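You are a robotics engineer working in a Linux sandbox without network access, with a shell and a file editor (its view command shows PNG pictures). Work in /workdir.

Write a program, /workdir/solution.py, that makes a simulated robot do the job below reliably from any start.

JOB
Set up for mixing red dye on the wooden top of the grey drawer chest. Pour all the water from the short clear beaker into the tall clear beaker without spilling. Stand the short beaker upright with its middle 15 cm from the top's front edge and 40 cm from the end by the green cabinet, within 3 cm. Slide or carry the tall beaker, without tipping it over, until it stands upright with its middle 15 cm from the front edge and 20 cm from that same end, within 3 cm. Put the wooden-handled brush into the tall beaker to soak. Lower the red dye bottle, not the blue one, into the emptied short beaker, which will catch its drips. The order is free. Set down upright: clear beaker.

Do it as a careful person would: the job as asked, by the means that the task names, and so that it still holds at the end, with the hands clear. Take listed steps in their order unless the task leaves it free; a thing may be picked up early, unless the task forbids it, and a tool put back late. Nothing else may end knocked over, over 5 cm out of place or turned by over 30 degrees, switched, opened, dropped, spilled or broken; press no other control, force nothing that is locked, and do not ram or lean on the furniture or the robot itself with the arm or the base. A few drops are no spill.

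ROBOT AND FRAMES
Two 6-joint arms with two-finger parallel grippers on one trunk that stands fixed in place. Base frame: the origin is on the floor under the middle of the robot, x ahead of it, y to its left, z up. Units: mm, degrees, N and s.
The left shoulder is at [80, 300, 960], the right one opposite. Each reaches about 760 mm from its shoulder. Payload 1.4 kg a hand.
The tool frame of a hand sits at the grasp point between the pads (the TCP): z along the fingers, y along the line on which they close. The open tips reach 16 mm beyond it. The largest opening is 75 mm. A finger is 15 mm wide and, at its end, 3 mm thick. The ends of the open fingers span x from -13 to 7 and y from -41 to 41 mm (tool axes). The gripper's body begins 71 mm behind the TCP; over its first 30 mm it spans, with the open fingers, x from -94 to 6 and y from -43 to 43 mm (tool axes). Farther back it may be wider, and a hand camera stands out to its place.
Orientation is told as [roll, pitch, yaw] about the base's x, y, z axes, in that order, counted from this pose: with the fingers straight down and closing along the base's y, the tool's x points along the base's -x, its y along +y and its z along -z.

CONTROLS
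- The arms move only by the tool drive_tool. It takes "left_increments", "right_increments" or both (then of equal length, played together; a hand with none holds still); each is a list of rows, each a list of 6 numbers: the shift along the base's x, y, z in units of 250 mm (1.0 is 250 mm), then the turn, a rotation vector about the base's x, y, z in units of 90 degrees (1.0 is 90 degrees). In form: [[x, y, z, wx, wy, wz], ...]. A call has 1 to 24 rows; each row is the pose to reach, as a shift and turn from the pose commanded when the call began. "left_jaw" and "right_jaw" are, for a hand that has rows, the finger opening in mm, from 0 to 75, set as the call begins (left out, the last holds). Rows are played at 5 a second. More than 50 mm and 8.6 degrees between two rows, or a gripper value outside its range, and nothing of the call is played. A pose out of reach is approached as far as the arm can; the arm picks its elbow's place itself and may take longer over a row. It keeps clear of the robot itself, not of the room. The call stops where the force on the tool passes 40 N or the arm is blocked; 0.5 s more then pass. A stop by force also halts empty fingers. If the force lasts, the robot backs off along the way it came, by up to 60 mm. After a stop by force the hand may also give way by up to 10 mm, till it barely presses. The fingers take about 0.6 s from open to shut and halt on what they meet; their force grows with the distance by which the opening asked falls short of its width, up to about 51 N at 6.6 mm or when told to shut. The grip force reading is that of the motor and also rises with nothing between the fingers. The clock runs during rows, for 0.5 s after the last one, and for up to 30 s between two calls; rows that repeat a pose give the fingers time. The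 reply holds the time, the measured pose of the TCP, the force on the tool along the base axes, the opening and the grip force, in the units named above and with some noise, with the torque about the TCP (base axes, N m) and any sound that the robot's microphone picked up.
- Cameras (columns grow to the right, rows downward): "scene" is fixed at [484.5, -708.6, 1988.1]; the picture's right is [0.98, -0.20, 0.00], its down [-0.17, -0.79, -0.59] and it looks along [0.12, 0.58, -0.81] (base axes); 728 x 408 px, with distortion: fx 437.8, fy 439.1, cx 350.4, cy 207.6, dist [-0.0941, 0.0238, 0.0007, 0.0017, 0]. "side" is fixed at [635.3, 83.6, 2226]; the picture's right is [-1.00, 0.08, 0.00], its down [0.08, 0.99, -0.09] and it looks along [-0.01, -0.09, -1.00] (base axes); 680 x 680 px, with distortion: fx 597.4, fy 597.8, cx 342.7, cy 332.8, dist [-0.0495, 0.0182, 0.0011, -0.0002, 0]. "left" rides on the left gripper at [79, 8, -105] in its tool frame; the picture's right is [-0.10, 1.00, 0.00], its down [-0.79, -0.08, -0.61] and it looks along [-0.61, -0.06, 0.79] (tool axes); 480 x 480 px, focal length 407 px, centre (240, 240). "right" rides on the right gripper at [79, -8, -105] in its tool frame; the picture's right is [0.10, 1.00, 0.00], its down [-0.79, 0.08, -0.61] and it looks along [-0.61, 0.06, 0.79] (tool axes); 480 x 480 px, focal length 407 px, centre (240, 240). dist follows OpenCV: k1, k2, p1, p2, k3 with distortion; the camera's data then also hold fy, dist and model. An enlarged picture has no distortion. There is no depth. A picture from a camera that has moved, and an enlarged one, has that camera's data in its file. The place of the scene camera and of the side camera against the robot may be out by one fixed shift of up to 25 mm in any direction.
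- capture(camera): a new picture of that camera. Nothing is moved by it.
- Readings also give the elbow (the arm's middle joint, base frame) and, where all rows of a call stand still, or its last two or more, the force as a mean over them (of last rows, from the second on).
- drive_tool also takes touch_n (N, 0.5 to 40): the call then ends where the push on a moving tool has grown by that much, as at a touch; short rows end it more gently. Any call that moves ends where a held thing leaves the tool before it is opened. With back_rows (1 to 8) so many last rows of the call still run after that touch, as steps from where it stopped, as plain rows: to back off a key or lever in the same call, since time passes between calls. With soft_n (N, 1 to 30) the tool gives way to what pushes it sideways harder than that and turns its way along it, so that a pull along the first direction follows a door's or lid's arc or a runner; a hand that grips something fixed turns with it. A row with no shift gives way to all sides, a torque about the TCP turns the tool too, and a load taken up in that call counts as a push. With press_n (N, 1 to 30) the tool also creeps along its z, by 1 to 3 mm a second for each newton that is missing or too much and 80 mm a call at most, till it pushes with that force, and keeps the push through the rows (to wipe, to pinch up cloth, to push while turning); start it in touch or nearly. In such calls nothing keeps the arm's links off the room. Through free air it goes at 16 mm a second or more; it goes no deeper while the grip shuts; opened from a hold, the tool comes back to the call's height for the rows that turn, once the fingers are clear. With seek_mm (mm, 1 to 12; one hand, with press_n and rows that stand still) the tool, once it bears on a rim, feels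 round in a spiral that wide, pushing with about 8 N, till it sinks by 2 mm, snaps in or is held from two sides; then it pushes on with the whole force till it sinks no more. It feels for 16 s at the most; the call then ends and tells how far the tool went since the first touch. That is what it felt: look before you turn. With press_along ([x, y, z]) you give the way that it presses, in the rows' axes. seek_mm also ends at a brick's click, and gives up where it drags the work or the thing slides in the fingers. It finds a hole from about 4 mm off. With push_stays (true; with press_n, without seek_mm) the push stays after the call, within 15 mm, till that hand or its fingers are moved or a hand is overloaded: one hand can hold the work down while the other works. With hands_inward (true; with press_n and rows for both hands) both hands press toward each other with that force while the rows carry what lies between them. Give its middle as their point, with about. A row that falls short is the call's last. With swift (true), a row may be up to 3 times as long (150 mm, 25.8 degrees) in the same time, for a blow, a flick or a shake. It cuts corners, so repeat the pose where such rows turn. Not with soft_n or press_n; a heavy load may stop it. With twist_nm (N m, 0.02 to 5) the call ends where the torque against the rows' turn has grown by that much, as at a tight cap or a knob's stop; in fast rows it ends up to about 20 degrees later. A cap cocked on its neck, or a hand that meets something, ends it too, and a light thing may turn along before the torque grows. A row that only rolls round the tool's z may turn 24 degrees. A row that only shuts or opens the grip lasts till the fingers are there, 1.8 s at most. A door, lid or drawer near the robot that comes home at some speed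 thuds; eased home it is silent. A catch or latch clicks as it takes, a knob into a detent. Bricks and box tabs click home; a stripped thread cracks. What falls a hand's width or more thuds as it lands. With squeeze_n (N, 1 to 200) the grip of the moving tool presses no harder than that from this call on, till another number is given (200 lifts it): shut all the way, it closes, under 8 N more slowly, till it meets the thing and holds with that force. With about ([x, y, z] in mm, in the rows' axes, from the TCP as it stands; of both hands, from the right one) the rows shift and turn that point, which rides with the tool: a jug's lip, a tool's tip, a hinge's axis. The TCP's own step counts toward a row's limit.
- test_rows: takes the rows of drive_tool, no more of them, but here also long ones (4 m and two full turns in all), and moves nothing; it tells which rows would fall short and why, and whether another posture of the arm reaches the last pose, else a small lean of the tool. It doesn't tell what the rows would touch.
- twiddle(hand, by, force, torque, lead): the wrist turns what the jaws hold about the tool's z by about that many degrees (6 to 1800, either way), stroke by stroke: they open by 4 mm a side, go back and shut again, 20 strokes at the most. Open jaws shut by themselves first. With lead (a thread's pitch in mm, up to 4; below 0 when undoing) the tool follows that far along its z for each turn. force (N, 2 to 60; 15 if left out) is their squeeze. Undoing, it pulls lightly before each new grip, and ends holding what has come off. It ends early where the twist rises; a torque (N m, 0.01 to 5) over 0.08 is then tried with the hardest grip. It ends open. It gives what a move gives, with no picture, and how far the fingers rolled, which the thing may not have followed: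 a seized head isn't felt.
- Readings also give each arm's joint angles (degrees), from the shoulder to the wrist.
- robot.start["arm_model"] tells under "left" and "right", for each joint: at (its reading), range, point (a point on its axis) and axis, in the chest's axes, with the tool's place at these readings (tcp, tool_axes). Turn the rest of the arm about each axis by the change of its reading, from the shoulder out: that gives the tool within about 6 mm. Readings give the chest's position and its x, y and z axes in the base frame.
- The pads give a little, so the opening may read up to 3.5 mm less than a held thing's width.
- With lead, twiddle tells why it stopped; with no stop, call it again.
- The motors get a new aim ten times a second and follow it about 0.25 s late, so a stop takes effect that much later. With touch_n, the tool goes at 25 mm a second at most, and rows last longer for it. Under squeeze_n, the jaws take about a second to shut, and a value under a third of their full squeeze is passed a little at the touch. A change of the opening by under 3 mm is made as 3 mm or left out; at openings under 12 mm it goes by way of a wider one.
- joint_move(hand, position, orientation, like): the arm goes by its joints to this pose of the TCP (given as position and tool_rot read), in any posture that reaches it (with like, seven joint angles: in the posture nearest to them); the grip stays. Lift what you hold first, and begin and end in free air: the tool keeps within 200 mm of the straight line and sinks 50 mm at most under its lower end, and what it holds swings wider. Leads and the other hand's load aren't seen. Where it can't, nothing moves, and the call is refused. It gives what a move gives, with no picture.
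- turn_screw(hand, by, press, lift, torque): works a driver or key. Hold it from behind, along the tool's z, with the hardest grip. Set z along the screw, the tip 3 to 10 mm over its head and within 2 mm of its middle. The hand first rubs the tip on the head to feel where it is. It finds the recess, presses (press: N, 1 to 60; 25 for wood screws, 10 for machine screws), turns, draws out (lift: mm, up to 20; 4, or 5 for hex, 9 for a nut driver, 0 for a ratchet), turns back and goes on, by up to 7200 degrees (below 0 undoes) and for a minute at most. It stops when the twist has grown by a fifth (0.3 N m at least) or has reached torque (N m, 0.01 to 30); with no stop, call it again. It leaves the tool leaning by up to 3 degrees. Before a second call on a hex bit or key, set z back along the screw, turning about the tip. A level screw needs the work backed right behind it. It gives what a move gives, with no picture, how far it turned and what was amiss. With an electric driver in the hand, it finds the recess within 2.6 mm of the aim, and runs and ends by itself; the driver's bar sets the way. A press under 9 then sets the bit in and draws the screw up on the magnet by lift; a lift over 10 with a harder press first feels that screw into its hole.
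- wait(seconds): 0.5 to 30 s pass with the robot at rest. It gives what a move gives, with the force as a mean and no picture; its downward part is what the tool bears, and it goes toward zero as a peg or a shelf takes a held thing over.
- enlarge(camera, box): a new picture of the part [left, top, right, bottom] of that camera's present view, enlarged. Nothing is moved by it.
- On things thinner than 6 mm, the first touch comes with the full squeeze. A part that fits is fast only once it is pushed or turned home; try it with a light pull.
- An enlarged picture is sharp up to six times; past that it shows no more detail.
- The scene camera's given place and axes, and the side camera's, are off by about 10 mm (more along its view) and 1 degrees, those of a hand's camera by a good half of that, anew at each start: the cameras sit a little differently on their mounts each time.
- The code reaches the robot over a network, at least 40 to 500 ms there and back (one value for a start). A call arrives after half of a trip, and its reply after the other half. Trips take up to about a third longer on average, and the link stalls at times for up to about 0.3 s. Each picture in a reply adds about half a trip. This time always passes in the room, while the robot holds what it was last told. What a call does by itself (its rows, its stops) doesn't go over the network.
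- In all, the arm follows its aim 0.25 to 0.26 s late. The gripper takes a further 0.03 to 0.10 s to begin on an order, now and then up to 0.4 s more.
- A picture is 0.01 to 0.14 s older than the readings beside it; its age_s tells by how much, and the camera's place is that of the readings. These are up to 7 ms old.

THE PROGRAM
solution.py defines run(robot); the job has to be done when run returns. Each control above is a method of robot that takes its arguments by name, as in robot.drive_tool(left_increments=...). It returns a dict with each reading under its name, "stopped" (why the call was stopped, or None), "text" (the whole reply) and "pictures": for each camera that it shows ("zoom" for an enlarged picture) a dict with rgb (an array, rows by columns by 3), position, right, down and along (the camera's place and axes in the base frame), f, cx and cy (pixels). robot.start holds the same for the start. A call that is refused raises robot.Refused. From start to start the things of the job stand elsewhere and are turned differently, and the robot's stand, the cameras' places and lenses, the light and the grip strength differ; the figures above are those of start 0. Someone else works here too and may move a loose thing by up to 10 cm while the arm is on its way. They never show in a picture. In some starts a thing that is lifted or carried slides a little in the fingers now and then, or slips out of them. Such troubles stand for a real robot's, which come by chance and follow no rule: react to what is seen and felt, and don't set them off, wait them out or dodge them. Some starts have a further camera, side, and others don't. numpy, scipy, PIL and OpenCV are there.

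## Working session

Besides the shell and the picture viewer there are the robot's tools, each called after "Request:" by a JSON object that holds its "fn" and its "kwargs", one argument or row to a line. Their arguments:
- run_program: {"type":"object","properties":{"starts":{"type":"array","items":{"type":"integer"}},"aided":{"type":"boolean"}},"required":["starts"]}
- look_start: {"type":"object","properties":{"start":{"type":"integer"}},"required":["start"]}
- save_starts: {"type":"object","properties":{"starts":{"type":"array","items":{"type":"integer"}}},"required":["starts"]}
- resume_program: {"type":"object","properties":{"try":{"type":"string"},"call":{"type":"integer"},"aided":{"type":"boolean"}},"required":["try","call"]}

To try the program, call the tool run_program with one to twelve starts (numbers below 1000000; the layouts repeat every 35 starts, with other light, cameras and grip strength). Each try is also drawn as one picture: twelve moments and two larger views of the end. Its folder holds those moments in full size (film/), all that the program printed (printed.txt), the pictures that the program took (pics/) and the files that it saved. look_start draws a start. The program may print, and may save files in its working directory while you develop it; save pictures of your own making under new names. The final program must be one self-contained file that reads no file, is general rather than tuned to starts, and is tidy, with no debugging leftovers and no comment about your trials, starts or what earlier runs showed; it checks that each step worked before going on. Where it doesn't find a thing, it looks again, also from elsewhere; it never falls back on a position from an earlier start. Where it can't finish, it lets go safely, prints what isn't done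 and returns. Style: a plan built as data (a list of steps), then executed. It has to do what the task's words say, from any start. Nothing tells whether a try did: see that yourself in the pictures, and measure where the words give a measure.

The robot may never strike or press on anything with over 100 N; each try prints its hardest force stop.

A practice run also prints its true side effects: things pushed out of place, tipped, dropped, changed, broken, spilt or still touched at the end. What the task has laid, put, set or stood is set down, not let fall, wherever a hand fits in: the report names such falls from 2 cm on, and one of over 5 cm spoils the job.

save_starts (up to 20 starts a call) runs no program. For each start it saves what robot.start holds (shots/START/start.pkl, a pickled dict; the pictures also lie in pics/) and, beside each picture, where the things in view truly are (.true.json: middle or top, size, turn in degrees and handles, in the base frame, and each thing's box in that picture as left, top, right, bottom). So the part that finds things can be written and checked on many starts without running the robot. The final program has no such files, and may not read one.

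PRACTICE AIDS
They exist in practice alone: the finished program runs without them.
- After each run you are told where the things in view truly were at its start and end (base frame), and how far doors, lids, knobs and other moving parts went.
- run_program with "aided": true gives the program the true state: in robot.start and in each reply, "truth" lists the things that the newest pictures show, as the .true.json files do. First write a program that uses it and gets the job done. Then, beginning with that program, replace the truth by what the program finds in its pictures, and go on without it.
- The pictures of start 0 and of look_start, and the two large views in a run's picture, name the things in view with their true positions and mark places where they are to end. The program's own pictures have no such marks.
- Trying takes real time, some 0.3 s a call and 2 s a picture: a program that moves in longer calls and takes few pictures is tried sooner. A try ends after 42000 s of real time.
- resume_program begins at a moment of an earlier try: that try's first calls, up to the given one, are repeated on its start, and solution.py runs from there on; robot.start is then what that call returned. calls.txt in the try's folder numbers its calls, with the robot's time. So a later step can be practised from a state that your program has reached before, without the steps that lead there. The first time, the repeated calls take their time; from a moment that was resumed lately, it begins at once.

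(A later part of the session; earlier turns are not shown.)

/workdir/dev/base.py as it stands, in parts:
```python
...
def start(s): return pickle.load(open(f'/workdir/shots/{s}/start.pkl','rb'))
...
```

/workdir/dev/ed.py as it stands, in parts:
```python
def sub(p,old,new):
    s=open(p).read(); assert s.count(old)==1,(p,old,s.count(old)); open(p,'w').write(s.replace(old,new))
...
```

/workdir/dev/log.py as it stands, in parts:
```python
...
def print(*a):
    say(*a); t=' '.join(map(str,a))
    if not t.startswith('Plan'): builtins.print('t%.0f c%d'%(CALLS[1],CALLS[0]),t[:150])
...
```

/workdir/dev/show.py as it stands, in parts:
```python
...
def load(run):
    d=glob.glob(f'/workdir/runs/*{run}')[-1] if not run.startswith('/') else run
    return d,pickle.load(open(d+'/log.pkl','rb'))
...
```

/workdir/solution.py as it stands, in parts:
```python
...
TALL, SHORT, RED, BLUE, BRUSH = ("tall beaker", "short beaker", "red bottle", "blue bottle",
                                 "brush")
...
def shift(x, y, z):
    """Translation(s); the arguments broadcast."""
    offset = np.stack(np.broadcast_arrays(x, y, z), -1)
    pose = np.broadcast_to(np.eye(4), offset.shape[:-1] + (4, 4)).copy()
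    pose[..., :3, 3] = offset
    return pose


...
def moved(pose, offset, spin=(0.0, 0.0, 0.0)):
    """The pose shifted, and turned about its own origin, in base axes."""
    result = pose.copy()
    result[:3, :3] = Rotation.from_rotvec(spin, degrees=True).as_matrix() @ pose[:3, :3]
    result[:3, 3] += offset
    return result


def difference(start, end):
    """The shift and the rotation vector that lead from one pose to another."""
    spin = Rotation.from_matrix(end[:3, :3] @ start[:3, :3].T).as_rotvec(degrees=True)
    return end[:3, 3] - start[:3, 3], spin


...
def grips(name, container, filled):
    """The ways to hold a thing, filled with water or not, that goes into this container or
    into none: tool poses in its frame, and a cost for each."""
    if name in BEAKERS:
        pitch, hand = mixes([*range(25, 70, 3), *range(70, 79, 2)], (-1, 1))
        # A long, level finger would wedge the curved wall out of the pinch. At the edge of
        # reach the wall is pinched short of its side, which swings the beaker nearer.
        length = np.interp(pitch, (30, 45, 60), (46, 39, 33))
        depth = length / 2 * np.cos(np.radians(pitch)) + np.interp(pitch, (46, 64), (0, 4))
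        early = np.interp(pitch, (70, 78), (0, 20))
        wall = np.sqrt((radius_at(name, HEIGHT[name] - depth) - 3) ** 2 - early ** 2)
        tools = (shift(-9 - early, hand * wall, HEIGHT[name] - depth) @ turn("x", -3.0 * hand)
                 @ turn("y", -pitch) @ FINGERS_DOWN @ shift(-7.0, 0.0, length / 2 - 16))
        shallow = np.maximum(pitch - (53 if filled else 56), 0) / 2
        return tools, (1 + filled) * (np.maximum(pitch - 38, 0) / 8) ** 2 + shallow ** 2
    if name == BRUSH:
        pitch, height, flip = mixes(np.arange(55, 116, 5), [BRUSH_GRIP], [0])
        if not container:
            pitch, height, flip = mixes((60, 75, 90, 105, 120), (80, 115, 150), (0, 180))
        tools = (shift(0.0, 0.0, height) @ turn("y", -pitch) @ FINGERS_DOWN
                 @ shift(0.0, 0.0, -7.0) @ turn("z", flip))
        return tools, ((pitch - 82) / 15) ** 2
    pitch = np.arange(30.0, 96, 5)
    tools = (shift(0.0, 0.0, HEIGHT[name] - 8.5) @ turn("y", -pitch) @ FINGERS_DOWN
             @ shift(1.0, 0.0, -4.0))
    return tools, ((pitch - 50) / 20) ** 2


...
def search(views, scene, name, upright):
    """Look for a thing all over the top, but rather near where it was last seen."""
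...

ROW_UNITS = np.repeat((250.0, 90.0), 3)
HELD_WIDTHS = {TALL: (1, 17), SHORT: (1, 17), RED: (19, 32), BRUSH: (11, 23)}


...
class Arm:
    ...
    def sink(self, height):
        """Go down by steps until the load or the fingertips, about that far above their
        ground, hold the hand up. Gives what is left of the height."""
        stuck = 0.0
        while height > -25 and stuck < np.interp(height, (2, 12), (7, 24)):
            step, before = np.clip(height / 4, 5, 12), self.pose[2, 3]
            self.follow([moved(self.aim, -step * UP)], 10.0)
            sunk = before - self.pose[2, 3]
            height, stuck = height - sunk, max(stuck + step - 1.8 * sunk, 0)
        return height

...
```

```bash
cd /workdir; grep -rho "out of reach[^|]\{0,220\}" runs/*/log.txt runs/*/printed.txt 2>/dev/null | sed 's/[0-9.]\+/N/g' | cut -c1-200 | sort | uniq -c | sort -rn | head; grep -c "out of reach" runs/*/log.txt runs/*/printed.txt | grep -v ":0"; cat dev/mk.sh; ls dev src
```

```text
     86 out of reach, approached as far as the arm can: row N (row N: joint N at its end (N is at the shoulder); short by N mm and N degrees)']
     46 out of reach, approached as far as the arm can: row N (row N: the arm is stretched; short by N mm and N degrees)']
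     19 out of reach, approached as far as the arm can: row N (row N: the arm can't take that pose from this posture; short by N mm and N degrees)"]
     13 out of reach
      9 out of reach, approached as far as the arm can: row N (row N: the arm would meet the robot's body; short by N mm and N degrees)"]
      1 out of reach, approached as far as the arm can: row N (row N: the arm can't take that pose from this posture; short by N mm and N degrees)
      1 out of reach, approached as far as the arm can: row N (row N: joint N at its end (N is at the shoulder); short by N mm and N degrees)
      1 out of reach, approached as far as the arm can', 'right_position', 'right_tool_rot', 'right_force', 'right_wrist_torque', 'right_gripper_width', 'right_grasp_force', 'right_joint angles', 'right_elbow
      1 out of reach'}")
runs/011_start0/log.txt:15
runs/011_start1/log.txt:2
runs/011_start12/log.txt:6
runs/011_start5/log.txt:22
runs/011_start8/log.txt:1
runs/015_start29/log.txt:7
runs/015_start5/log.txt:2
runs/015_start9/log.txt:2
runs/016_start29/log.txt:1
runs/016_start9/log.txt:2
runs/017_start20/log.txt:2
runs/018_start73/log.txt:1
runs/018_start86/log.txt:4
runs/018_start89/log.txt:6
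runs/018_start90/log.txt:6
runs/018_start92/log.txt:2
runs/018_start99/log.txt:12
runs/019_start86/log.txt:8
runs/019_start87/log.txt:3
runs/019_start90/log.txt:15
runs/020_start107/log.txt:4
runs/020_start137/log.txt:6
runs/020_start90/log.txt:5
runs/021_start125/log.txt:1
runs/023_start404/log.txt:3
runs/023_start405/log.txt:1
runs/023_start407/log.txt:1
runs/025_start519/log.txt:1
runs/025_start522/log.txt:1
runs/026_start534/log.txt:2
runs/026_start545/log.txt:1
runs/027_start569/log.txt:6
runs/027_start579/log.txt:1
runs/027_start581/log.txt:1
runs/027_start582/log.txt:1
runs/027_start589/log.txt:1
runs/032_start567/log.txt:2
runs/032_start615/log.txt:1
runs/032_start624/log.txt:1
runs/033_start615/log.txt:1
runs/034_start639/log.txt:2
runs/003_start0/printed.txt:2
runs/005_start0/printed.txt:2
runs/009_start14/printed.txt:3
runs/011_start0/printed.txt:3
runs/011_start5/printed.txt:3
runs/012_start0/printed.txt:1
runs/038_start728/printed.txt:1
#!/bin/bash
# mk.sh -> final; mk.sh dev -> with logging; mk.sh noside -> logging, without the side camera
cd /workdir
case "$1" in
 dev) cat src/[0-9]*.py dev/log.py > solution.py;;
 noside) (cat src/[0-9]*.py; sed 's/NO_SIDE=False/NO_SIDE=True/' dev/log.py) > solution.py;;
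 *) cat src/[0-9]*.py > solution.py;;
esac
python3 -c "import ast;ast.parse(open('solution.py').read())"
dev:
base.py
bottle_fit.py
dbg.py
e1.py
e2.py
e3.py
e4.py
ed.py
exp_depth.py
f1.py
f2.py
feas.py
final_022.py
hist.py
kin0.py
lay.py
lib0.py
log.py
minp.py
mk.sh
mont.py
moved_at.py
ov.py
pics.py
pinch.py
place.py
probe728.py
rounds.py
sags.py
scan.py
scenes.pkl
sheet.py
show.py
sim.py
simall.sh
slips.py
t_407.py
t_agree.py
t_b88.py
t_big.py
t_body.py
t_brush.py
t_fing.py
t_glare.py
t_glare2.py
t_hang.py
t_hang2.py
t_hold.py
t_lie2.py
t_lift.py
t_loads.py
t_loads2.py
t_loads3.py
t_low.py
t_lying.py
t_mask.py
t_moved.py
t_moves.py
t_near.py
t_neck.py
t_off.py
t_pairs.py
t_pairs2.py
t_pairs3.py
t_pic.py
t_rest.py
t_roll.py
t_scenes.py
t_soak.py
t_steep.py
t_stray.py
t_sure.py
t_things.py
t_top.py
t_top2.py
t_wet.py
t_wide.py
t_yaw.py
t_yaw2.py
topple.py
widths.py

src:
10_geom.py
20_plan.py
25_route.py
30_view.py
40_arm.py
60_job.py
```

```bash
cd /workdir; cat dev/log.py; grep -h "out of reach" runs/02[3-9]*/log.txt runs/03*/log.txt | sed 's/out of reach, approached as far as the arm can//' | cut -c1-300
```

```text
# ---- development logging
import pickle, sys, traceback
LOG=[]; CALLS=[0,0.0]; NO_SIDE=False
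import builtins
_F=[]
def say(*a):
    if not _F: _F.append(open('log.txt','w'))
    builtins.print(*a,file=_F[0],flush=True)
def print(*a):
    say(*a); t=' '.join(map(str,a))
    if not t.startswith('Plan'): builtins.print('t%.0f c%d'%(CALLS[1],CALLS[0]),t[:150])
class _Proxy:
    def __init__(s,robot):
        s._r=robot; s.start=dict(robot.start); s.Refused=robot.Refused
        if NO_SIDE: s.start['pictures']={k:v for k,v in robot.start['pictures'].items() if k!='side'}
    def __getattr__(s,n):
        def call(**k):
            r=getattr(s._r,n)(**k); CALLS[0]+=1; CALLS[1]=r.get('clock',CALLS[1])
            for p in r.get('pictures',{}).values(): p['call']=CALLS[0]; p['cam']=k.get('camera'); p['truth']=r.get('truth')
            extra=[l for l in r['text'].split('\n') if not l.startswith(('left_','right_','chest','clock','left joints','right joints'))]
            if n=='drive_tool' and (r['stopped'] or extra): say('   !!',CALLS,r['stopped'],extra)
            return r
        return call
_vi=View.__init__
def _init(s,p): _vi(s,p); s.meta={k:v for k,v in p.items() if k!='rgb'}; s.hidden=[]
View.__init__=_init
_vh=View.hide
def _hide(s,sp): _vh(s,sp); s.hidden.append(sp)
View.hide=_hide
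_fit=fit
def fit(views,shape,guess,spread,blur,seeds=None,pivot=None):
    r=_fit(views,shape,guess,spread,blur,seeds,pivot); f=sys._getframe(1); who=f.f_code.co_name
    while who in('fit_sparingly','revisit','stayed'): f=f.f_back; who=f.f_code.co_name
    if who=='plainness': return r
    if who=='search' and f.f_back.f_code.co_name=='plainness': return r
    name=([n for n,s in SHAPES.items() if s is shape] or ['top' if shape is SLAB else 'handle' if shape is HANDLE else 'neck' if shape is NECK else 'fingers'])[0]
    LOG.append(dict(who=who,name=name,views=[(v.meta,v.pose.copy(),list(v.hidden)) for v in views],guess=guess,spread=spread,blur=blur,pivot=pivot,pose=r.pose,match=r.match,share=r.in_sight,t=CALLS[1],top=JOB[0].scene.top if JOB and JOB[0].scene else None))
    d=np.concatenate(difference(guess,r.pose)); d[:3]=transform(r.pose,[shape.middle])[0]-transform(guess,[shape.middle])[0]
    if who in('search','confirm','locate','tie_together'): say('      %d %s %s %.2f/%.2f d%.0f'%(len(LOG)-1,who,name[:5],r.match,r.in_sight,np.hypot(*d[:2])))
    else: say('    %d %s %s m %.2f/%.2f'%(len(LOG)-1,who,name,r.match,r.in_sight),d.round(1).tolist())
    return r
JOB=[]
def _wrap(cls,n,tell):
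    old=getattr(cls,n)
    def new(s,*a,**k):
        r=old(s,*a,**k); tell(s,r,*a); return r
    setattr(cls,n,new)
def _arm(tag): return lambda s,r,*a: say('  %s %s t%.0f c%d'%(tag,s.side,CALLS[1],CALLS[0]),s.pose[:3,3].round().astype(int).tolist(),'err',np.concatenate(difference(s.aim,s.pose)).round().astype(int).tolist(),'lead',s.lead.round().astype(int).tolist(),'w',s.width)
for _n in ('settle','set_jaw'): _wrap(Arm,_n,_arm(_n))
_wrap(Arm,'sink',lambda s,r,h:_arm('sink %.0f->%.0f'%(h,r))(s,r))
_wrap(Job,'check_load',lambda s,r,a:say('  load: lean %.1f level %.1f'%(lean(a.pose@a.load[1]),s.scene.top[2,3]-920)))
_wrap(Job,'__init__',lambda s,r,*a:JOB.append(s))
_rw=required_way
def required_way(sc,st,sides):
    r=_rw(sc,st,sides); say('== %s: %s pitch %.0f cost %.0f'%(st,r.side,lean(r.grip@FINGERS_DOWN),r.cost)); return r
_wrap(Job,'realign',lambda s,r,o:say('  realign',np.round(o,1)))
_wrap(Job,'check_hold',lambda s,r,a:say('  hold: lean %.1f w %.1f tcp in thing'%(lean(a.pose@a.load[1]),a.width),inverse(a.load[1])[:3,3].round(1),'err',np.concatenate(difference(a.aim,a.pose)).round().astype(int).tolist()))
_run=run
def run(robot):
    try: _run(_Proxy(robot))
    except Exception: traceback.print_exc(file=sys.stdout)
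    finally: pickle.dump(LOG,open('log.pkl','wb'))
    sc=JOB[0].scene
    if sc.top is not None: print('END',{n[:5]:(inverse(sc.top)@p)[:2,3].round().tolist() for n,p in sc.things.items()},CALLS)
_settle,_play=Arm.settle,Arm.play; _TR=[]
def _err(s): return '%s>%s q%s'%(np.concatenate([s.lead[:3],s.lead[3:]]).round().astype(int).tolist(),np.concatenate(difference(s.aim,s.pose)).round().astype(int).tolist(),np.array(s.reading[s.side+'_joint angles'])[[1,3,4]].tolist())
def _play2(s,p): _play(s,p); _TR.append(_err(s))
def _settle2(s,*a,**k):
    _TR[:]=[_err(s)]
    try: _settle(s,*a,**k)
    finally: say('       rounds',' | '.join(_TR))
Arm.settle,Arm.play=_settle2,_play2
   !! [1, 2.0] None ['left hand : row 7 (row 7: joint 4 at its end (1 is at the shoulder); short by 5.0 mm and 0.0 degrees)']
   !! [2, 3.0] None ['left hand : row 1 (row 1: joint 4 at its end (1 is at the shoulder); short by 13.0 mm and 0.0 degrees)']
   !! [3, 3.9] None ['left hand : row 1 (row 1: joint 4 at its end (1 is at the shoulder); short by 15.0 mm and 0.0 degrees)']
   !! [5, 7.9] None ['right hand : row 8 (row 8: joint 4 at its end (1 is at the shoulder); short by 10.0 mm and 0.0 degrees)']
   !! [1, 2.2] None ['left hand : row 8 (row 8: joint 4 at its end (1 is at the shoulder); short by 8.0 mm and 0.0 degrees)']
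   !! [1, 2.3] None ['left hand : row 8 (row 8: joint 4 at its end (1 is at the shoulder); short by 9.0 mm and 0.0 degrees)']
   !! [23, 58.0] None ['left hand : row 3 (row 3: the arm is stretched; short by 5.0 mm and 0.0 degrees)']
   !! [5, 8.8] None ['right hand : row 7 (row 7: joint 4 at its end (1 is at the shoulder); short by 5.0 mm and 0.0 degrees)']
   !! [6, 9.9] None ['right hand : row 1 (row 1: joint 4 at its end (1 is at the shoulder); short by 12.0 mm and 0.0 degrees)']
   !! [5, 6.9] None ['right hand : row 8 (row 8: joint 4 at its end (1 is at the shoulder); short by 10.0 mm and 0.0 degrees)']
   !! [5, 6.4] None ['right hand : row 7 (row 7: joint 4 at its end (1 is at the shoulder); short by 5.0 mm and 0.0 degrees)']
   !! [6, 7.2] None ['right hand : row 1 (row 1: joint 4 at its end (1 is at the shoulder); short by 10.0 mm and 0.0 degrees)']
   !! [18, 51.8] None ['left hand : row 5 (row 5: joint 4 at its end (1 is at the shoulder); short by 8.0 mm and 0.0 degrees)']
   !! [19, 52.6] None ['left hand : row 1 (row 1: joint 4 at its end (1 is at the shoulder); short by 9.0 mm and 0.0 degrees)']
   !! [20, 53.4] None ['left hand : row 1 (row 1: joint 4 at its end (1 is at the shoulder); short by 15.0 mm and 0.0 degrees)']
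   !! [21, 54.2] None ['left hand : row 1 (row 1: joint 4 at its end (1 is at the shoulder); short by 15.0 mm and 0.0 degrees)']
   !! [1, 2.3] None ['left hand : row 8 (row 8: joint 4 at its end (1 is at the shoulder); short by 10.0 mm and 0.0 degrees)']
   !! [205, 320.4] None ["right hand : row 1 (row 1: the arm can't take that pose from this posture; short by 0.0 mm and 4.0 degrees)"]
   !! [1, 2.3] None ['left hand : row 8 (row 8: joint 4 at its end (1 is at the shoulder); short by 7.0 mm and 0.0 degrees)']
   !! [1, 2.3] None ['left hand : row 8 (row 8: joint 4 at its end (1 is at the shoulder); short by 8.0 mm and 0.0 degrees)']
   !! [275, 495.5] None ['left hand : row 3 (row 3: joint 4 at its end (1 is at the shoulder); short by 7.0 mm and 1.0 degrees)']
   !! [277, 497.9] None ['left hand : row 1 (row 1: joint 4 at its end (1 is at the shoulder); short by 4.0 mm and 2.0 degrees)']
   !! [5, 7.5] None ['right hand : row 8 (row 8: joint 4 at its end (1 is at the shoulder); short by 9.0 mm and 0.0 degrees)']
   !! [1, 2.3] None ['left hand : row 8 (row 8: joint 4 at its end (1 is at the shoulder); short by 9.0 mm and 0.0 degrees)']
   !! [5, 7.2] None ['right hand : row 8 (row 8: joint 4 at its end (1 is at the shoulder); short by 9.0 mm and 0.0 degrees)']
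   !! [5, 7.9] None ['right hand : row 7 (row 7: joint 4 at its end (1 is at the shoulder); short by 4.0 mm and 0.0 degrees)']
   !! [6, 8.9] None ['right hand : row 1 (row 1: joint 4 at its end (1 is at the shoulder); short by 12.0 mm and 0.0 degrees)']
```

```bash
cd /workdir; for f in $(grep -l "can't take" runs/*/log.txt); do echo "## $f"; grep -B2 -A3 "can't take" $f | grep -v "^      [0-9]" | sed 's/out of reach, approached as far as the arm can//; s/the arm can.t take that pose from this posture/POSTURE/' | cut -c1-220 | head -24; done; python3 - <<'E'
import pickle,glob
s=pickle.load(open(sorted(glob.glob('shots/*/start.pkl'))[0],'rb'))
m=s['arm_model']['right']
print(m if not isinstance(m,dict) else {k:(v if k!='joints' else [j['range'] for j in v]) for k,v in m.items()})
E
```

```text
## runs/011_start1/log.txt
  settle left t344 c211 [533, 305, 1103] err [0, 0, 0, 0, 0, 0] lead [8, -3, 14, 0, -1, 3] w 17.0
  unload left t347 c213 [521, 308, 1102] err [-5, 1, 0, 1, -2, -4] lead [0, 0, 0, 0, 0, 0] w 17.0
   !! [214, 348.6] None ["left hand : row 1 (row 1: POSTURE; short by 0.0 mm and 3.0 degrees)"]
  set_jaw left t349 c214 [522, 307, 1101] err [-5, 0, 0, 1, -2, -4] lead [0, 0, 0, 0, 0, 0] w 44.1
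   !! [216, 354.4] None ["left hand : row 13 (row 13: the arm would meet the robot's body; short by 4.0 mm and 2.0 degrees)"]
## runs/018_start73/log.txt
  settle left t256 c158 [485, -108, 1150] err [1, 1, -4, 0, 0, 0] lead [4, -1, 22, -2, -3, 0] w 24.6
  sink 106->-0 left t274 c172 [486, -110, 1044] err [2, -1, 0, 0, 0, 0] lead [4, -1, 22, -2, -3, 0] w 24.6
   !! [173, 275.4] None ["left hand : row 1 (row 1: POSTURE; short by 0.0 mm and 3.0 degrees)"]
  set_jaw left t277 c174 [486, -110, 1054] err [2, -1, 11, 1, 0, 0] lead [4, -1, 22, -2, -3, 0] w 55.6
  settle left t280 c176 [462, -90, 1052] err [-1, 0, 2, 0, 0, 0] lead [-2, 1, 10, -3, -3, 0] w 55.6
## runs/018_start86/log.txt
   !! [92, 204.0] stopped in row 6 (left hand): the held thing left the tool; the commanded pose is now the measured one ['stopped in row 6 (left hand): the held thing left the tool; the commanded pose is now the measure
Setback: stopped in row 6 (left hand): the held thing left the tool; the commanded pose is now the measured one
   !! [93, 205.4] None ["left hand : row 4 (row 4: POSTURE; short by 12.0 mm and 0.0 degrees)"]
   !! [94, 206.2] None ["left hand : row 1 (row 1: POSTURE; short by 9.0 mm and 1.0 degrees)"]
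   !! [95, 206.9] None ["left hand : row 1 (row 1: POSTURE; short by 13.0 mm and 1.0 degrees)"]
   !! [96, 207.7] None ["left hand : row 1 (row 1: POSTURE; short by 23.0 mm and 0.0 degrees)"]
Setback: a pose is out of the left arm's reach
## runs/018_start92/log.txt
    62 find_load short beaker m 0.65/0.55 [-3.2, -2.3, 0.4, -1.1, -0.1, 0.4]
  hold: lean 104.3 w 5.8 tcp in thing [ -0.9 -36.6  89.8] err [3, 3, -10, 0, 2, 0]
   !! [91, 176.2] None ["right hand : row 19 (row 19: POSTURE; short by 12.0 mm and 5.0 degrees)"]
  settle right t185 c97 [527, -146, 1050] err [0, 0, 1, 0, 0, 0] lead [-5, 3, 23, -3, -1, 2] w 5.8
    63 find_load short beaker m 0.69/0.66 [3.1, 0.9, 0.9, -2.2, 2.4, 1.8]
  hold: lean 3.1 w 5.8 tcp in thing [ -6.2 -36.7  88. ] err [0, 0, 1, 0, 0, 0]
## runs/018_start99/log.txt
  realign [-0.1  0.7]
  load: lean 9.4 sag 7.8
   !! [119, 226.8] None ["left hand : row 3 (row 3: POSTURE; short by 5.0 mm and 4.0 degrees)"]
   !! [120, 227.9] None ["left hand : row 1 (row 1: POSTURE; short by 11.0 mm and 7.0 degrees)"]
   !! [121, 228.8] None ["left hand : row 1 (row 1: POSTURE; short by 23.0 mm and 7.0 degrees)"]
   !! [122, 230.1] None ["left hand : row 1 (row 1: POSTURE; short by 5.0 mm and 2.0 degrees)"]
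   !! [123, 231.0] None ["left hand : row 1 (row 1: POSTURE; short by 5.0 mm and 4.0 degrees)"]
   !! [124, 231.9] None ["left hand : row 1 (row 1: POSTURE; short by 5.0 mm and 5.0 degrees)"]
   !! [125, 232.8] None ["left hand : row 1 (row 1: POSTURE; short by 9.0 mm and 7.0 degrees)"]
Setback: a pose is out of the left arm's reach
## runs/020_start107/log.txt
  realign [ 6.1 17.2 10.7]
== set the tall beaker aside: right pitch 55 cost 18
   !! [14, 33.8] None ["right hand : row 12 (row 12: POSTURE; short by 10.0 mm and 4.0 degrees)"]
   !! [15, 34.7] None ["right hand : row 1 (row 1: POSTURE; short by 14.0 mm and 5.0 degrees)"]
   !! [16, 35.5] None ["right hand : row 1 (row 1: POSTURE; short by 19.0 mm and 6.0 degrees)"]
   !! [17, 36.2] None ["right hand : row 1 (row 1: POSTURE; short by 21.0 mm and 7.0 degrees)"]
Setback: a pose is out of the right arm's reach
## runs/027_start581/log.txt
  settle right t291 c183 [502, -282, 1264] err [2, -1, -1, 0, 0, 0] lead [-3, 3, 17, 0, -1, -1] w 17.3
  sink 171->8 right t319 c204 [497, -282, 1101] err [-3, -1, 33, 0, -5, 0] lead [-3, 3, 17, 0, -1, -1] w 17.3
   !! [205, 320.4] None ["right hand : row 1 (row 1: POSTURE; short by 0.0 mm and 4.0 degrees)"]
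  set_jaw right t322 c206 [503, -282, 1088] err [2, 0, 20, 0, -8, 0] lead [-3, 3, 17, 0, -1, -1] w 44.3
  settle right t326 c209 [468, -281, 1106] err [0, 1, -5, 0, 1, 0] lead [-3, 4, 45, 0, -2, -1] w 44.3
  realign [-0.  -0.  -2.7]
{'at': [-36.24, 1.33, 0.0, 90.8, 87.64, 90.37, -35.93], 'range': [[-148.0, 173.0], [-88.0, 118.0], [0.0, 0.0], [2.0, 175.0], [-88.0, 88.0], [2.0, 178.0], [-118.0, 118.0]], 'point': [[60.0, -300.0, -40.9], [76.1, -311.8, 0.0], [76.1, -311.8, 0.0], [81.1, -315.4, 263.9], [280.4, -461.5, 314.8], [312.4, -485.1, 240.9], [280.6, -462.0, 205.5]], 'axis': [[0.0, 0.0, 1.0], [0.5912, 0.8065, 0.0], [0.0, 0.0, 0.0], [0.5912, 0.8065, 0.0], [0.5912, 0.8065, 0.0], [-0.8065, 0.5912, -0.004], [-0.0006, -0.0076, -1.0]], 'slides': [False, False, False, False, False, False, False], 'tcp': [236.5, -462.7, 74.5], 'tool_axes': [[-1.0, 0.0054, 0.0005], [0.0054, 1.0, -0.0076], [-0.0006, -0.0076, -1.0]]}
```

```bash
cd /workdir; grep -h "  sink " runs/03[24]*/log.txt | awk '{print $2,$3,$9,$10,$11,$12,$13,$14,$15,"w",$NF}' | grep -E "^(171|114)" | sort | cut -c1-90 | paste - - | column -t -s$'\t'; grep -h "== put the brush" runs/0[23]*/log.txt | awk '{print $(NF-2)}' | sort -n | uniq -c | paste -s
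```

```text
      3 70	      5 75	     20 80	     25 85	     29 90	     41 95	     36 100	     26 105	      7 110bash: column: command not found
```

```bash
cd /workdir; python3 - <<'E'
import re,glob,collections
R=collections.defaultdict(list)
for f in sorted(glob.glob('runs/02[3-9]*/log.txt')+glob.glob('runs/03*/log.txt')):
    cur=None
    for l in open(f):
        m=re.match(r'== (.*): (\w+) pitch (\d+)',l)
        if m: cur=(m[1],int(m[3]))
        m=re.match(r'  sink (\d+)->(-?\d+) .*err (\[.*?\]) lead',l)
        if m and int(m[1])>0: e=eval(m[3]); R[cur[0][:28]].append((cur[1],int(m[2]),e[2],round((e[3]**2+e[4]**2)**.5),round((e[0]**2+e[1]**2)**.5)))
import numpy as np
for k,v in R.items():
    a=np.array(v); print(k,len(v),'left',np.percentile(a[:,1],[0,50,90,100]),'press',np.percentile(a[:,2],[0,50,90,100]),'xy',np.percentile(a[:,4],[50,100]))
print(sorted(R['put the brush into the tall ']))
E
```

```text
set the red bottle aside 4 left [0. 1. 2. 2.] press [ 8.  10.  12.4 13. ] xy [5.5 8. ]
stand the tall beaker at its 76 left [-6. -1.  3.  8.] press [ 4.  12.  15.5 23. ] xy [3. 7.]
pour the water and stand the 71 left [-4.  0.  3.  6.] press [ 7. 13. 17. 22.] xy [ 4. 10.]
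put the red bottle into the  66 left [-3.  2.  6. 42.] press [ 2.  16.  27.5 63. ] xy [2. 6.]
put the brush into the tall  70 left [-20.  -1.   8. 151.] press [ 7.  18.5 31.2 55. ] xy [ 2. 13.]
set the tall beaker aside 43 left [-6.  1.  5. 13.] press [ 3.  13.  17.8 27. ] xy [3. 7.]
set the brush aside 14 left [-6.   0.5  5.   7. ] press [10.  16.5 24.  26. ] xy [2. 4.]
set the short beaker aside 5 left [-2.  0.  1.  1.] press [12.  14.  15.6 16. ] xy [4. 8.]
[(70, -8, 12, 2, 1), (75, -16, 21, 3, 2), (75, -15, 11, 1, 3), (75, -4, 7, 1, 4), (80, -20, 19, 3, 2), (80, -19, 16, 2, 1), (80, -19, 19, 3, 3), (80, -6, 19, 3, 1), (80, -3, 13, 2, 2), (80, 3, 16, 2, 4), (80, 4, 16, 2, 2), (85, -12, 17, 2, 2), (85, -7, 21, 3, 2), (85, -4, 17, 3, 2), (85, -2, 11, 1, 3), (85, -2, 13, 1, 1), (85, -2, 16, 3, 1), (85, -1, 11, 1, 2), (85, 3, 12, 1, 2), (85, 4, 22, 3, 3), (90, -11, 17, 2, 1), (90, -8, 16, 2, 1), (90, -3, 16, 2, 3), (90, -3, 19, 3, 3), (90, -2, 15, 2, 2), (90, -1, 15, 2, 1), (90, 0, 26, 3, 4), (90, 1, 15, 2, 2), (90, 2, 19, 3, 1), (90, 5, 20, 3, 1), (90, 6, 21, 3, 2), (90, 8, 27, 4, 3), (90, 8, 33, 5, 3), (90, 9, 35, 6, 1), (90, 12, 34, 6, 0), (95, -8, 17, 2, 1), (95, -4, 18, 2, 1), (95, -2, 13, 2, 2), (95, -2, 14, 2, 1), (95, 0, 25, 3, 4), (95, 4, 19, 3, 1), (95, 4, 20, 3, 1), (95, 5, 21, 3, 2), (95, 5, 22, 4, 2), (95, 6, 28, 4, 1), (95, 7, 30, 5, 2), (100, -11, 16, 3, 1), (100, -10, 16, 2, 2), (100, -5, 19, 3, 4), (100, -4, 28, 3, 8), (100, -3, 10, 1, 1), (100, -3, 33, 4, 5), (100, -1, 25, 4, 5), (100, 0, 18, 2, 3), (100, 2, 17, 1, 1), (100, 3, 31, 4, 8), (100, 5, 22, 3, 3), (105, -9, 16, 4, 3), (105, -7, 11, 2, 2), (105, -4, 18, 1, 2), (105, -1, 35, 4, 10), (105, 2, 13, 2, 3), (105, 2, 15, 1, 2), (105, 4, 18, 4, 1), (105, 6, 31, 5, 3), (105, 8, 31, 4, 1), (105, 151, 31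, 4, 9), (110, -20, 22, 3, 4), (110, 9, 45, 6, 11), (110, 11, 55, 6, 13)]
```

```bash
cd /workdir; python3 - <<'E'
import re,glob,collections
import numpy as np
R=collections.defaultdict(list)
for f in sorted(glob.glob('runs/02[3-9]*/log.txt')+glob.glob('runs/03*/log.txt')):
    cur=None; z=None
    for l in open(f):
        m=re.match(r'== (.*): (\w+) pitch (\d+)',l)
        if m: cur=(m[1],int(m[3]))
        m=re.match(r'  sink (\d+)->(-?\d+) \w+ t\d+ c\d+ (\[.*?\]) err (\[.*?\]) lead',l)
        if m and int(m[1])>0: z=np.array(eval(m[3])); left=int(m[2]); press=eval(m[4])[2]
        m=re.match(r'  set_jaw \w+ t\d+ c\d+ (\[.*?\]) err',l)
        if m and z is not None: R[cur[0][:22]].append((int(eval(m[1])[2]-z[2]),cur[1],left,press,f[5:-8])); z=None
for k,v in R.items():
    v.sort(); print(k,len(v),np.percentile([x[0] for x in v],[0,10,50,100]),v[:5])
E
sed -n 1,200p dev/sim.py
```

```text
set the red bottle asi 4 [0.  0.  0.5 2. ] [(0, 55, 0, 9, '026_start538'), (0, 55, 0, 11, '023_start401'), (1, 55, 2, 8, '026_start533'), (2, 50, 2, 13, '034_start646')]
stand the tall beaker  76 [-6. -3.  0.  4.] [(-6, 74, -3, 16, '033_start615'), (-5, 43, 3, 5, '034_start631'), (-5, 52, -5, 11, '032_start615'), (-4, 40, 0, 13, '034_start648'), (-4, 61, 1, 15, '025_start522')]
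pour the water and sta 71 [-6. -4.  0.  3.] [(-6, 43, -2, 16, '034_start639'), (-6, 49, 2, 18, '027_start563'), (-5, 46, 0, 17, '034_start645'), (-5, 46, 1, 12, '034_start646'), (-5, 49, -1, 14, '025_start528')]
put the red bottle int 65 [-17.   0.   3.   8.] [(-17, 85, 35, 63, '025_start522'), (-1, 55, 2, 16, '026_start529'), (-1, 70, 1, 2, '027_start587'), (-1, 70, 6, 4, '032_start622'), (0, 55, 0, 6, '027_start577')]
put the brush into the 69 [-17.  -8.  -3.   4.] [(-17, 90, 9, 35, '025_start524'), (-17, 90, 12, 34, '034_start632'), (-15, 95, 7, 30, '034_start630'), (-14, 95, 6, 28, '026_start529'), (-13, 90, 8, 33, '027_start581')]
set the tall beaker as 43 [-6. -3.  0.  1.] [(-6, 58, -2, 13, '032_start608'), (-5, 61, -2, 13, '027_start567'), (-4, 46, 5, 16, '034_start632'), (-4, 61, 5, 19, '032_start567'), (-3, 49, 1, 10, '034_start641')]
set the brush aside 14 [0. 0. 0. 3.] [(0, 90, -4, 18, '023_start404'), (0, 90, 5, 15, '025_start528'), (0, 105, -6, 16, '032_start624'), (0, 105, 0, 10, '034_start639'), (0, 105, 0, 24, '026_start534')]
set the short beaker a 5 [0.  0.8 2.  3. ] [(0, 46, 1, 15, '032_start598'), (2, 49, -2, 16, '027_start585'), (2, 49, 1, 13, '027_start589'), (3, 49, -1, 12, '032_start624'), (3, 49, 0, 14, '025_start519')]
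# kinematic stand-in: no pictures, the job's own scene is the truth
import base
from base import *
S=pickle.load(open('/workdir/dev/scenes.pkl','rb'))
class Fake:
    class Refused(Exception): pass
    def __init__(s):
        s.cmd={k:v.copy() for k,v in REST.items()}; s.pose=dict(s.cmd); s.w={'left':75.,'right':75.}; s.start=s.read(''); s.t=0; s.mingap=99
    def read(s,text):
        r={'stopped':None,'text':text}
        for k,p in s.pose.items():
            r[k+'_position']=p[:3,3]; r[k+'_tool_rot']=Rotation.from_matrix((p@FINGERS_DOWN)[:3,:3]).as_euler('xyz',degrees=True); r[k+'_gripper_width']=s.w[k]
        return r
    def wait(s,seconds): pass
    def drive_tool(s,**k):
        side='left' if 'left_increments' in k else 'right'; c0=s.cmd[side]; arm=JOB.arms[side]; prev=c0; text=''
        s.w[side]=k[side+'_jaw'] or {TALL:5,SHORT:5,RED:25,BRUSH:17}[JOB.cur]
        for i,row in enumerate(k[side+'_increments']):
            r=np.array(row)*ROW_UNITS; p=moved(c0,r[:3],r[3:]); o,sp=difference(prev,p); prev=p; s.t+=.2
            if np.linalg.norm(o)>50 or np.linalg.norm(sp)>8.6: raise s.Refused('row too long')
            sl=posture(side,p[None])[0][0]
            if sl<-3: text='out of reach: row %d short by %.1f mm'%(i+1,-2*sl); s.cmd[side]=s.pose[side]; break
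            s.cmd[side]=s.pose[side]=p
            if arm.load:
                low=(p@arm.load[1])[2,3] if lean(p@arm.load[1])<45 else p[2,3]-15
                if low<JOB.scene.top[2,3]: s.pose[side]=moved(p,UP*(JOB.scene.top[2,3]-low))
        s.t+=.7
        return s.read(text)
def trial(lay,seed,verbose=False):
    global JOB
    rnd=np.random.default_rng(lay*1000+seed); out=[]
    gain={k:rnd.normal(9,6) for k in SHOULDERS}; bias={k:rnd.normal(0,6,3) for k in SHOULDERS}; acc=np.zeros(3); tilt={k:np.random.default_rng(lay*77+seed+len(k)).normal(0,2.5,2) for k in SHOULDERS}
    state=dict(move=rnd.integers(0,8),looks=0,turned=False)
    def need(side,p):
        d=(p[:3,3]-SHOULDERS[side])*[1,1,0]
        return (bias[side]+unit(d)*gain[side]*(np.linalg.norm(d)-400)/270+rnd.normal(0,2,3))*[1,1,0]-acc
    class J(Job):
        def __init__(s,robot):
            global JOB; JOB=s
            s.eyes=Eyes.__new__(Eyes); s.eyes.corrections={}; s.robot=robot; s.arms={k:Arm(robot,k) for k in SHOULDERS}; s.scene=Scene(S[lay][0],dict(S[lay][1]),doubt=20.)
        def take_stock(s):
            s.realign(UP*(920-s.scene.top[2,3]))
            for n,p in s.scene.things.items():
                if n!=BRUSH: s.scene.things[n]=standing(*p[:2,3])
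        def views_of_top(s): return []
        def survey(s,*a): return []
        def realign(s,o): acc[:2]+=o[:2]; Job.realign(s,o)
        def look_closer(s,arm,step,way):
            s.cur=step.name; state['turned']=False; w=Job.look_closer(s,arm,step,way)
            out.append('%s%s%s%.0f'%(step.name[0].upper(),'' if step.aside is None else '~',w.side[0],lean(w.grip@FINGERS_DOWN))); return w
        def travel(s,arm,target):
            if arm.load and arm.load[0]!=BRUSH:
                w=route(arm.side,s.scene.without(arm.load[0]),arm.aim,target,arm.width,arm.load)
                if w:
                    p=along(w,5.,5.)@arm.load[1]; h=p[:,2,3]-s.scene.top[2,3]; d=np.linalg.norm(np.diff(p[:,:2,3],axis=0),axis=1)
                    out.append('(%d:%.0f/%.0f)'%(len(w),d[h[1:]>28].sum(),d.sum()))
            Job.travel(s,arm,target)
        def confirm(s,views,load=None):
            state['looks']+=1
            if state['looks']-1==state['move'] and not s.scene.container_of(s.cur):
                for _ in range(100):
                    a=rnd.uniform(0,7); old=s.scene.things[s.cur]; p=moved(old,rnd.uniform(40,100)*np.array([np.cos(a),np.sin(a),0]))
                    body=transform(p,surface(s.cur)); far=lambda q:min(apart(q,shift(*x)) for x in SHOULDERS.values())
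                    if transform(inverse(s.scene.top),body)[:,:2].min()>10 and far(p)<max(far(old),660) and all(distance_to(n,q,body).min()>25 for n,q in s.scene.without(s.cur).things.items()):
                        s.scene=s.scene.with_thing(s.cur,p); raise Setback('moved')
        def sight(s,arm,name,way,spread,most):
            guess=way.source
            p=moved(guess,need(arm.side,guess)+UP*2*bias[arm.side][2]*(spread>5))
            if spread<=5: return moved(p,-RIM_MARGIN*UP*(name in BEAKERS))
            m=shift(*transform(p,[SHAPES[name].middle])[0]); d=unit((p[:3,3]-SHOULDERS[arm.side])*[1,1,0]); t=tilt[arm.side]
            return moved(m,np.zeros(3),d*t[0]+np.cross(UP,d)*t[1])@inverse(m)@p
        def check_hold(s,arm):
            if not state['turned']: state['turned']=True; arm.load=arm.load[0],turn('y',rnd.normal(0,5))@shift(rnd.normal(0,2),0.,rnd.normal(0,3))@arm.load[1]
        def check_load(s,arm):
            s.check_hold(arm); s.realign(need(arm.side,arm.pose))
    def pr(*a):
        t=' '.join(map(str,a))
        if verbose: print(t)
        if not t.startswith('Plan'): out.append('['+t.replace('Setback: ','')[:60]+']')
    old=base.Job; base.Job=J; base.print=pr; t=time.time(); f=Fake()
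    try: base.run(f)
    finally: base.Job=old
    print('%2d/%d %3.0fs t%3.0f'%(lay,seed,time.time()-t,f.t),*out,flush=True)
if __name__=='__main__':
    import warnings; warnings.simplefilter('ignore')
    for seed in eval(sys.argv[2]):
        for lay in eval(sys.argv[1]): trial(lay,seed,len(sys.argv)>3)
```

```bash
cd /workdir/dev; cat ed.py; python3 - <<'E'
from ed import *
sub(A,'''            short = re.search(r"out of reach.*?row (\\d+).*?by ([\\d.]+) mm", self.reading["text"])
            self.command, poses = aims[-1], poses[int(short[1]) if short else 24:]
            if short:  # such a row ends the call, with the command at the nearest pose in reach
                self.command = moved(self.pose, self.lead[:3], self.lead[3:])
                shortfalls += 1
''','''            short = SHORTFALL.search(self.reading["text"])
            played = int(short[1]) if short else len(aims)
            self.command, poses = aims[played - 1], poses[played:]
            if short:  # such a row ends the call, with the command at the nearest pose in reach
                offset, spin = map(unit, difference(self.aim, self.pose))
                self.command = moved(self.command, offset * float(short[2]), spin * float(short[3]))
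                shortfalls += 1
''')
sub(A,'''ROW_UNITS = np.repeat((250.0, 90.0), 3)
''','''ROW_UNITS = np.repeat((250.0, 90.0), 3)
SHORTFALL = re.compile(r"out of reach.*?row (\\d+).*?by ([\\d.]+) mm and ([\\d.]+) degrees")
''')
sub(A,'''        stuck = 0.0
        while height > -25 and stuck < np.interp(height, (2, 12), (7, 24)):
''','''        stuck = behind = 0.0
        while height > -25 and behind < 36 and stuck < np.interp(height, (2, 12), (7, 24)):
''')
sub(A,'''            height, stuck = height - sunk, max(stuck + step - 1.8 * sunk, 0)
''','''            height, behind = height - sunk, behind + step - sunk
            stuck = max(stuck + step - 1.8 * sunk, 0)
''')
sub(P,'''    if name == BRUSH:
        return shift(0.0, 0.0, 12.0) @ things @ grip @ shift(0.0, 0.0, -30.0)
''','''    if name == BRUSH:  # straight above, lest the fingers drag over a rim
        return shift(0.0, 0.0, 42.0) @ things @ grip
''')
E
sed -i "s/short by %.1f mm'/short by %.1f mm and 0.0 degrees'/" sim.py; cd ..; diff -r src src_035; dev/mk.sh; awk 'length>100' solution.py; cat dev/simall.sh; cat dev/base.py | head -20
```

```text
def sub(p,old,new):
    s=open(p).read(); assert s.count(old)==1,(p,old,s.count(old)); open(p,'w').write(s.replace(old,new))
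def span(p,a,b,new):
    s=open(p).read(); i=s.index(a); j=s.index(b,i) if b else len(s); open(p,'w').write(s[:i]+new+s[j:])
G,P,R,V,A,J=['/workdir/src/'+n+'.py' for n in('10_geom','20_plan','25_route','30_view','40_arm','60_job')]
diff -r src/20_plan.py src_035/20_plan.py
84,85c84,85
<     if name == BRUSH:  # straight above, lest the fingers drag over a rim
<         return shift(0.0, 0.0, 42.0) @ things @ grip
---
>     if name == BRUSH:
>         return shift(0.0, 0.0, 12.0) @ things @ grip @ shift(0.0, 0.0, -30.0)
diff -r src/40_arm.py src_035/40_arm.py
6d5
< SHORTFALL = re.compile(r"out of reach.*?row (\d+).*?by ([\d.]+) mm and ([\d.]+) degrees")
62,64c61,62
<             short = SHORTFALL.search(self.reading["text"])
<             played = int(short[1]) if short else len(aims)
<             self.command, poses = aims[played - 1], poses[played:]
---
>             short = re.search(r"out of reach.*?row (\d+).*?by ([\d.]+) mm", self.reading["text"])
>             self.command, poses = aims[-1], poses[int(short[1]) if short else 24:]
66,67c64
<                 offset, spin = map(unit, difference(self.aim, self.pose))
<                 self.command = moved(self.command, offset * float(short[2]), spin * float(short[3]))
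---
>                 self.command = moved(self.pose, self.lead[:3], self.lead[3:])
110,111c107,108
<         stuck = behind = 0.0
<         while height > -25 and behind < 36 and stuck < np.interp(height, (2, 12), (7, 24)):
---
>         stuck = 0.0
>         while height > -25 and stuck < np.interp(height, (2, 12), (7, 24)):
115,116c112
<             height, behind = height - sunk, behind + step - sunk
<             stuck = max(stuck + step - 1.8 * sunk, 0)
---
>             height, stuck = height - sunk, max(stuck + step - 1.8 * sunk, 0)
export OMP_NUM_THREADS=1 OPENBLAS_NUM_THREADS=1; cd /workdir/dev
(python3 sim.py "range(0,35,2)" "$1" > /tmp/f1.txt 2>&1 & python3 sim.py "range(1,35,2)" "$1" > /tmp/f2.txt 2>&1; wait); sort -n -s /tmp/f1.txt /tmp/f2.txt | cut -c1-400
from scipy import ndimage, optimize
import sys,glob,json,pickle,time
sys.path.insert(0,'/workdir/dev')
from lay import truth
exec(''.join(open(f).read() for f in sorted(glob.glob('/workdir/src/[0-9]*.py'))))
standing=lambda x,y:shift(x,y,920.)
def scene_from_truth(T,blue=None):
    top=[t for t in T if t['name']=='pattern chest top'][0]
    TOP=shift(*top['top'])@turn('z',top['yaw'])@shift(-530.,-320.,0.)
    g=lambda n:[t for t in T if t['name']==n]
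    th={TALL:standing(*g('measuring beaker')[0]['centre'][:2]),SHORT:standing(*g('rinse beaker')[0]['centre'][:2])}
    d=g('dye bottle'); th[RED]=standing(*d[0]['centre'][:2])
    if len(d)>1: th[BLUE]=standing(*d[1]['centre'][:2])
    elif blue is not None: th[BLUE]=standing(*blue)
    b=g('cement brush')[0]; a=np.radians(b['yaw'])
    th[BRUSH]=lying(BRUSH,b['centre'][0]+94*np.cos(a),b['centre'][1]+94*np.sin(a),b['yaw']+180)
    return Scene(TOP,th)
def start(s): return pickle.load(open(f'/workdir/shots/{s}/start.pkl','rb'))
def draw(img,view,shape,pose,col=(0,255,0),s=1):
    eye=transform(inverse(pose),[view.pose[:3,3]])
```

```bash
cd /workdir; grep -E "== put the brush.*pitch (110|70|75) " runs/02[3-9]*/log.txt runs/03*/log.txt | cut -c1-120; timeout 570 bash dev/simall.sh "[0]" | cut -c1-150 | tail -3; cat /tmp/f1.txt /tmp/f2.txt | wc -l
```

```text
runs/025_start517/log.txt:== put the brush into the tall beaker: left pitch 75 cost 14
runs/025_start518/log.txt:== put the brush into the tall beaker: right pitch 110 cost 28
runs/025_start518/log.txt:== put the brush into the tall beaker: right pitch 110 cost 31
runs/027_start567/log.txt:== put the brush into the tall beaker: left pitch 110 cost 40
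runs/027_start567/log.txt:== put the brush into the tall beaker: left pitch 110 cost 34
runs/027_start585/log.txt:== put the brush into the tall beaker: left pitch 70 cost 22
runs/027_start585/log.txt:== put the brush into the tall beaker: left pitch 70 cost 18
runs/028_start518/log.txt:== put the brush into the tall beaker: right pitch 110 cost 28
runs/028_start518/log.txt:== put the brush into the tall beaker: right pitch 110 cost 35
runs/032_start567/log.txt:== put the brush into the tall beaker: left pitch 110 cost 43
runs/032_start615/log.txt:== put the brush into the tall beaker: left pitch 75 cost 16
runs/032_start622/log.txt:== put the brush into the tall beaker: left pitch 75 cost 14
runs/033_start615/log.txt:== put the brush into the tall beaker: left pitch 75 cost 14
27
```

```bash
cd /workdir; pgrep -f sim.py; sort -n /tmp/f1.txt /tmp/f2.txt | sed 's/([^)]*) *//g' | cut -c1-170; cd dev; export OMP_NUM_THREADS=1 OPENBLAS_NUM_THREADS=1; done_=$(cat /tmp/f1.txt /tmp/f2.txt | cut -d/ -f1 | tr -d ' ' | paste -sd,); (python3 sim.py "sorted(set(range(35))-{$done_})[::2]" "[0]" > /tmp/f3.txt 2>&1 & python3 sim.py "sorted(set(range(35))-{$done_})[1::2]" "[0]" > /tmp/f4.txt 2>&1; wait); sort -n /tmp/f3.txt /tmp/f4.txt | sed 's/([^)]*) *//g' | cut -c1-170
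```

```text
 0/0  31s t251 T~r58 Tl37 Sl46 Rl60 Bl90 [All is done.]
 1/0  24s t266 T~r72 [moved] Tl55 Sl58 Rl70 Bl85 [All is done.]
 2/0  34s t257 T~r46 [moved] Tl40 Sl49 Rl55 Bl90 [All is done.]
 3/0  48s t287 B~r90 Tr64 Sr58 Rr85 [moved] Br100 [All is done.]
 4/0  30s t234 Tl58 Sl49 Rl65 [moved] Bl85 [All is done.]
 5/0  43s t298 B~r120 T~r49 Tl40 Sl52 Rl75 Br100 [All is done.]
 6/0  15s t237 Tl55 Sl46 Rl65 Bl95 [All is done.]
 7/0  41s t276 T~r64 Tl46 Sl58 Rl70 [moved] Br110 [All is done.]
 8/0  51s t310 T~r55 R~l55 Tl52 Sl52 Rl65 [moved] Bl80 [All is done.]
 9/0  43s t277 B~l105 Tl61 Sl40 [moved] Rl70 Bl100 [All is done.]
10/0  70s t270 T~r46 [moved] Sl49 Rl80 Tl37 Bl85 [All is done.]
11/0  49s t269 T~r40 Tl49 [moved] Sl52 Rl80 Bl85 [All is done.]
12/0  39s t262 [moved] T~r58 Tl49 Sl58 Rl70 Bl85 [All is done.]
13/0  46s t253 R~l55 Tl58 Sl52 Rl65 Bl95 [All is done.]
14/0  28s t274 Tl52 Sl49 Rl65 [moved] B~r120 Bl90 [All is done.]
15/0  16s t227 Tl43 Sl49 Bl80 Rl80 [All is done.]
16/0  50s t281 R~l50 T~r46 Tl37 Sl46 Rl60 Bl95 [All is done.]
17/0  40s t272 B~l105 Tl72 Sl55 Rl60 Bl100 [All is done.]
18/0  54s t265 T~r55 [moved] Tl40 Sl52 Rl65 Br105 [All is done.]
19/0  29s t270 B~r105 Tr52 Sr55 Rr70 Br90 [All is done.]
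20/0  26s t244 [no way to stand the tall beaker at its place] [moved] Tl74 Sl52 Rl75 Bl75 [All is done.]
21/0  15s t223 Tr61 Sr46 Rr75 Br90 [All is done.]
22/0  60s t262 T~r40 [moved] Sr49 Tl40 Rl75 Br100 [All is done.]
23/0  57s t289 T~r43 R~l50 Tl55 Sl49 Rl65 Bl105 [All is done.]
24/0  38s t263 T~r46 Tl40 Sl49 Rl65 [moved] Bl80 [All is done.]
25/0  30s t226 Tr55 Sr61 Rl75 Bl70 [All is done.]
27/0  47s t277 T~r55 Sl64 [moved] Tl43 Rl80 Bl75 [All is done.]
26/0  73s t312 T~r61 B~l105 [moved] Tl55 Sl55 Rl60 Bl105 [All is done.]
28/0  36s t257 T~r49 Tl40 Sl49 Rl60 Br110 [All is done.]
29/0  66s t323 S~r46 B~r105 Tr58 Sl49 Rl70 [moved] Br100 [All is done.]
30/0  55s t269 T~r49 Sl55 Rl65 Tl46 [moved] Bl110 [All is done.]
31/0  41s t231 [moved] Tl61 Sl49 Rl60 Bl95 [All is done.]
32/0  45s t296 Tl64 Sl49 [moved] T~l40 Rl60 Tl43 Bl100 [All is done.]
33/0  29s t263 T~r46 Sl52 Rl65 Tl49 Bl85 [All is done.]
34/0  30s t256 T~r58 Tl40 Sl46 Rl60 Bl95 [All is done.]
```

```bash
cd /workdir; dev/mk.sh dev
```

```text
(no output)
```

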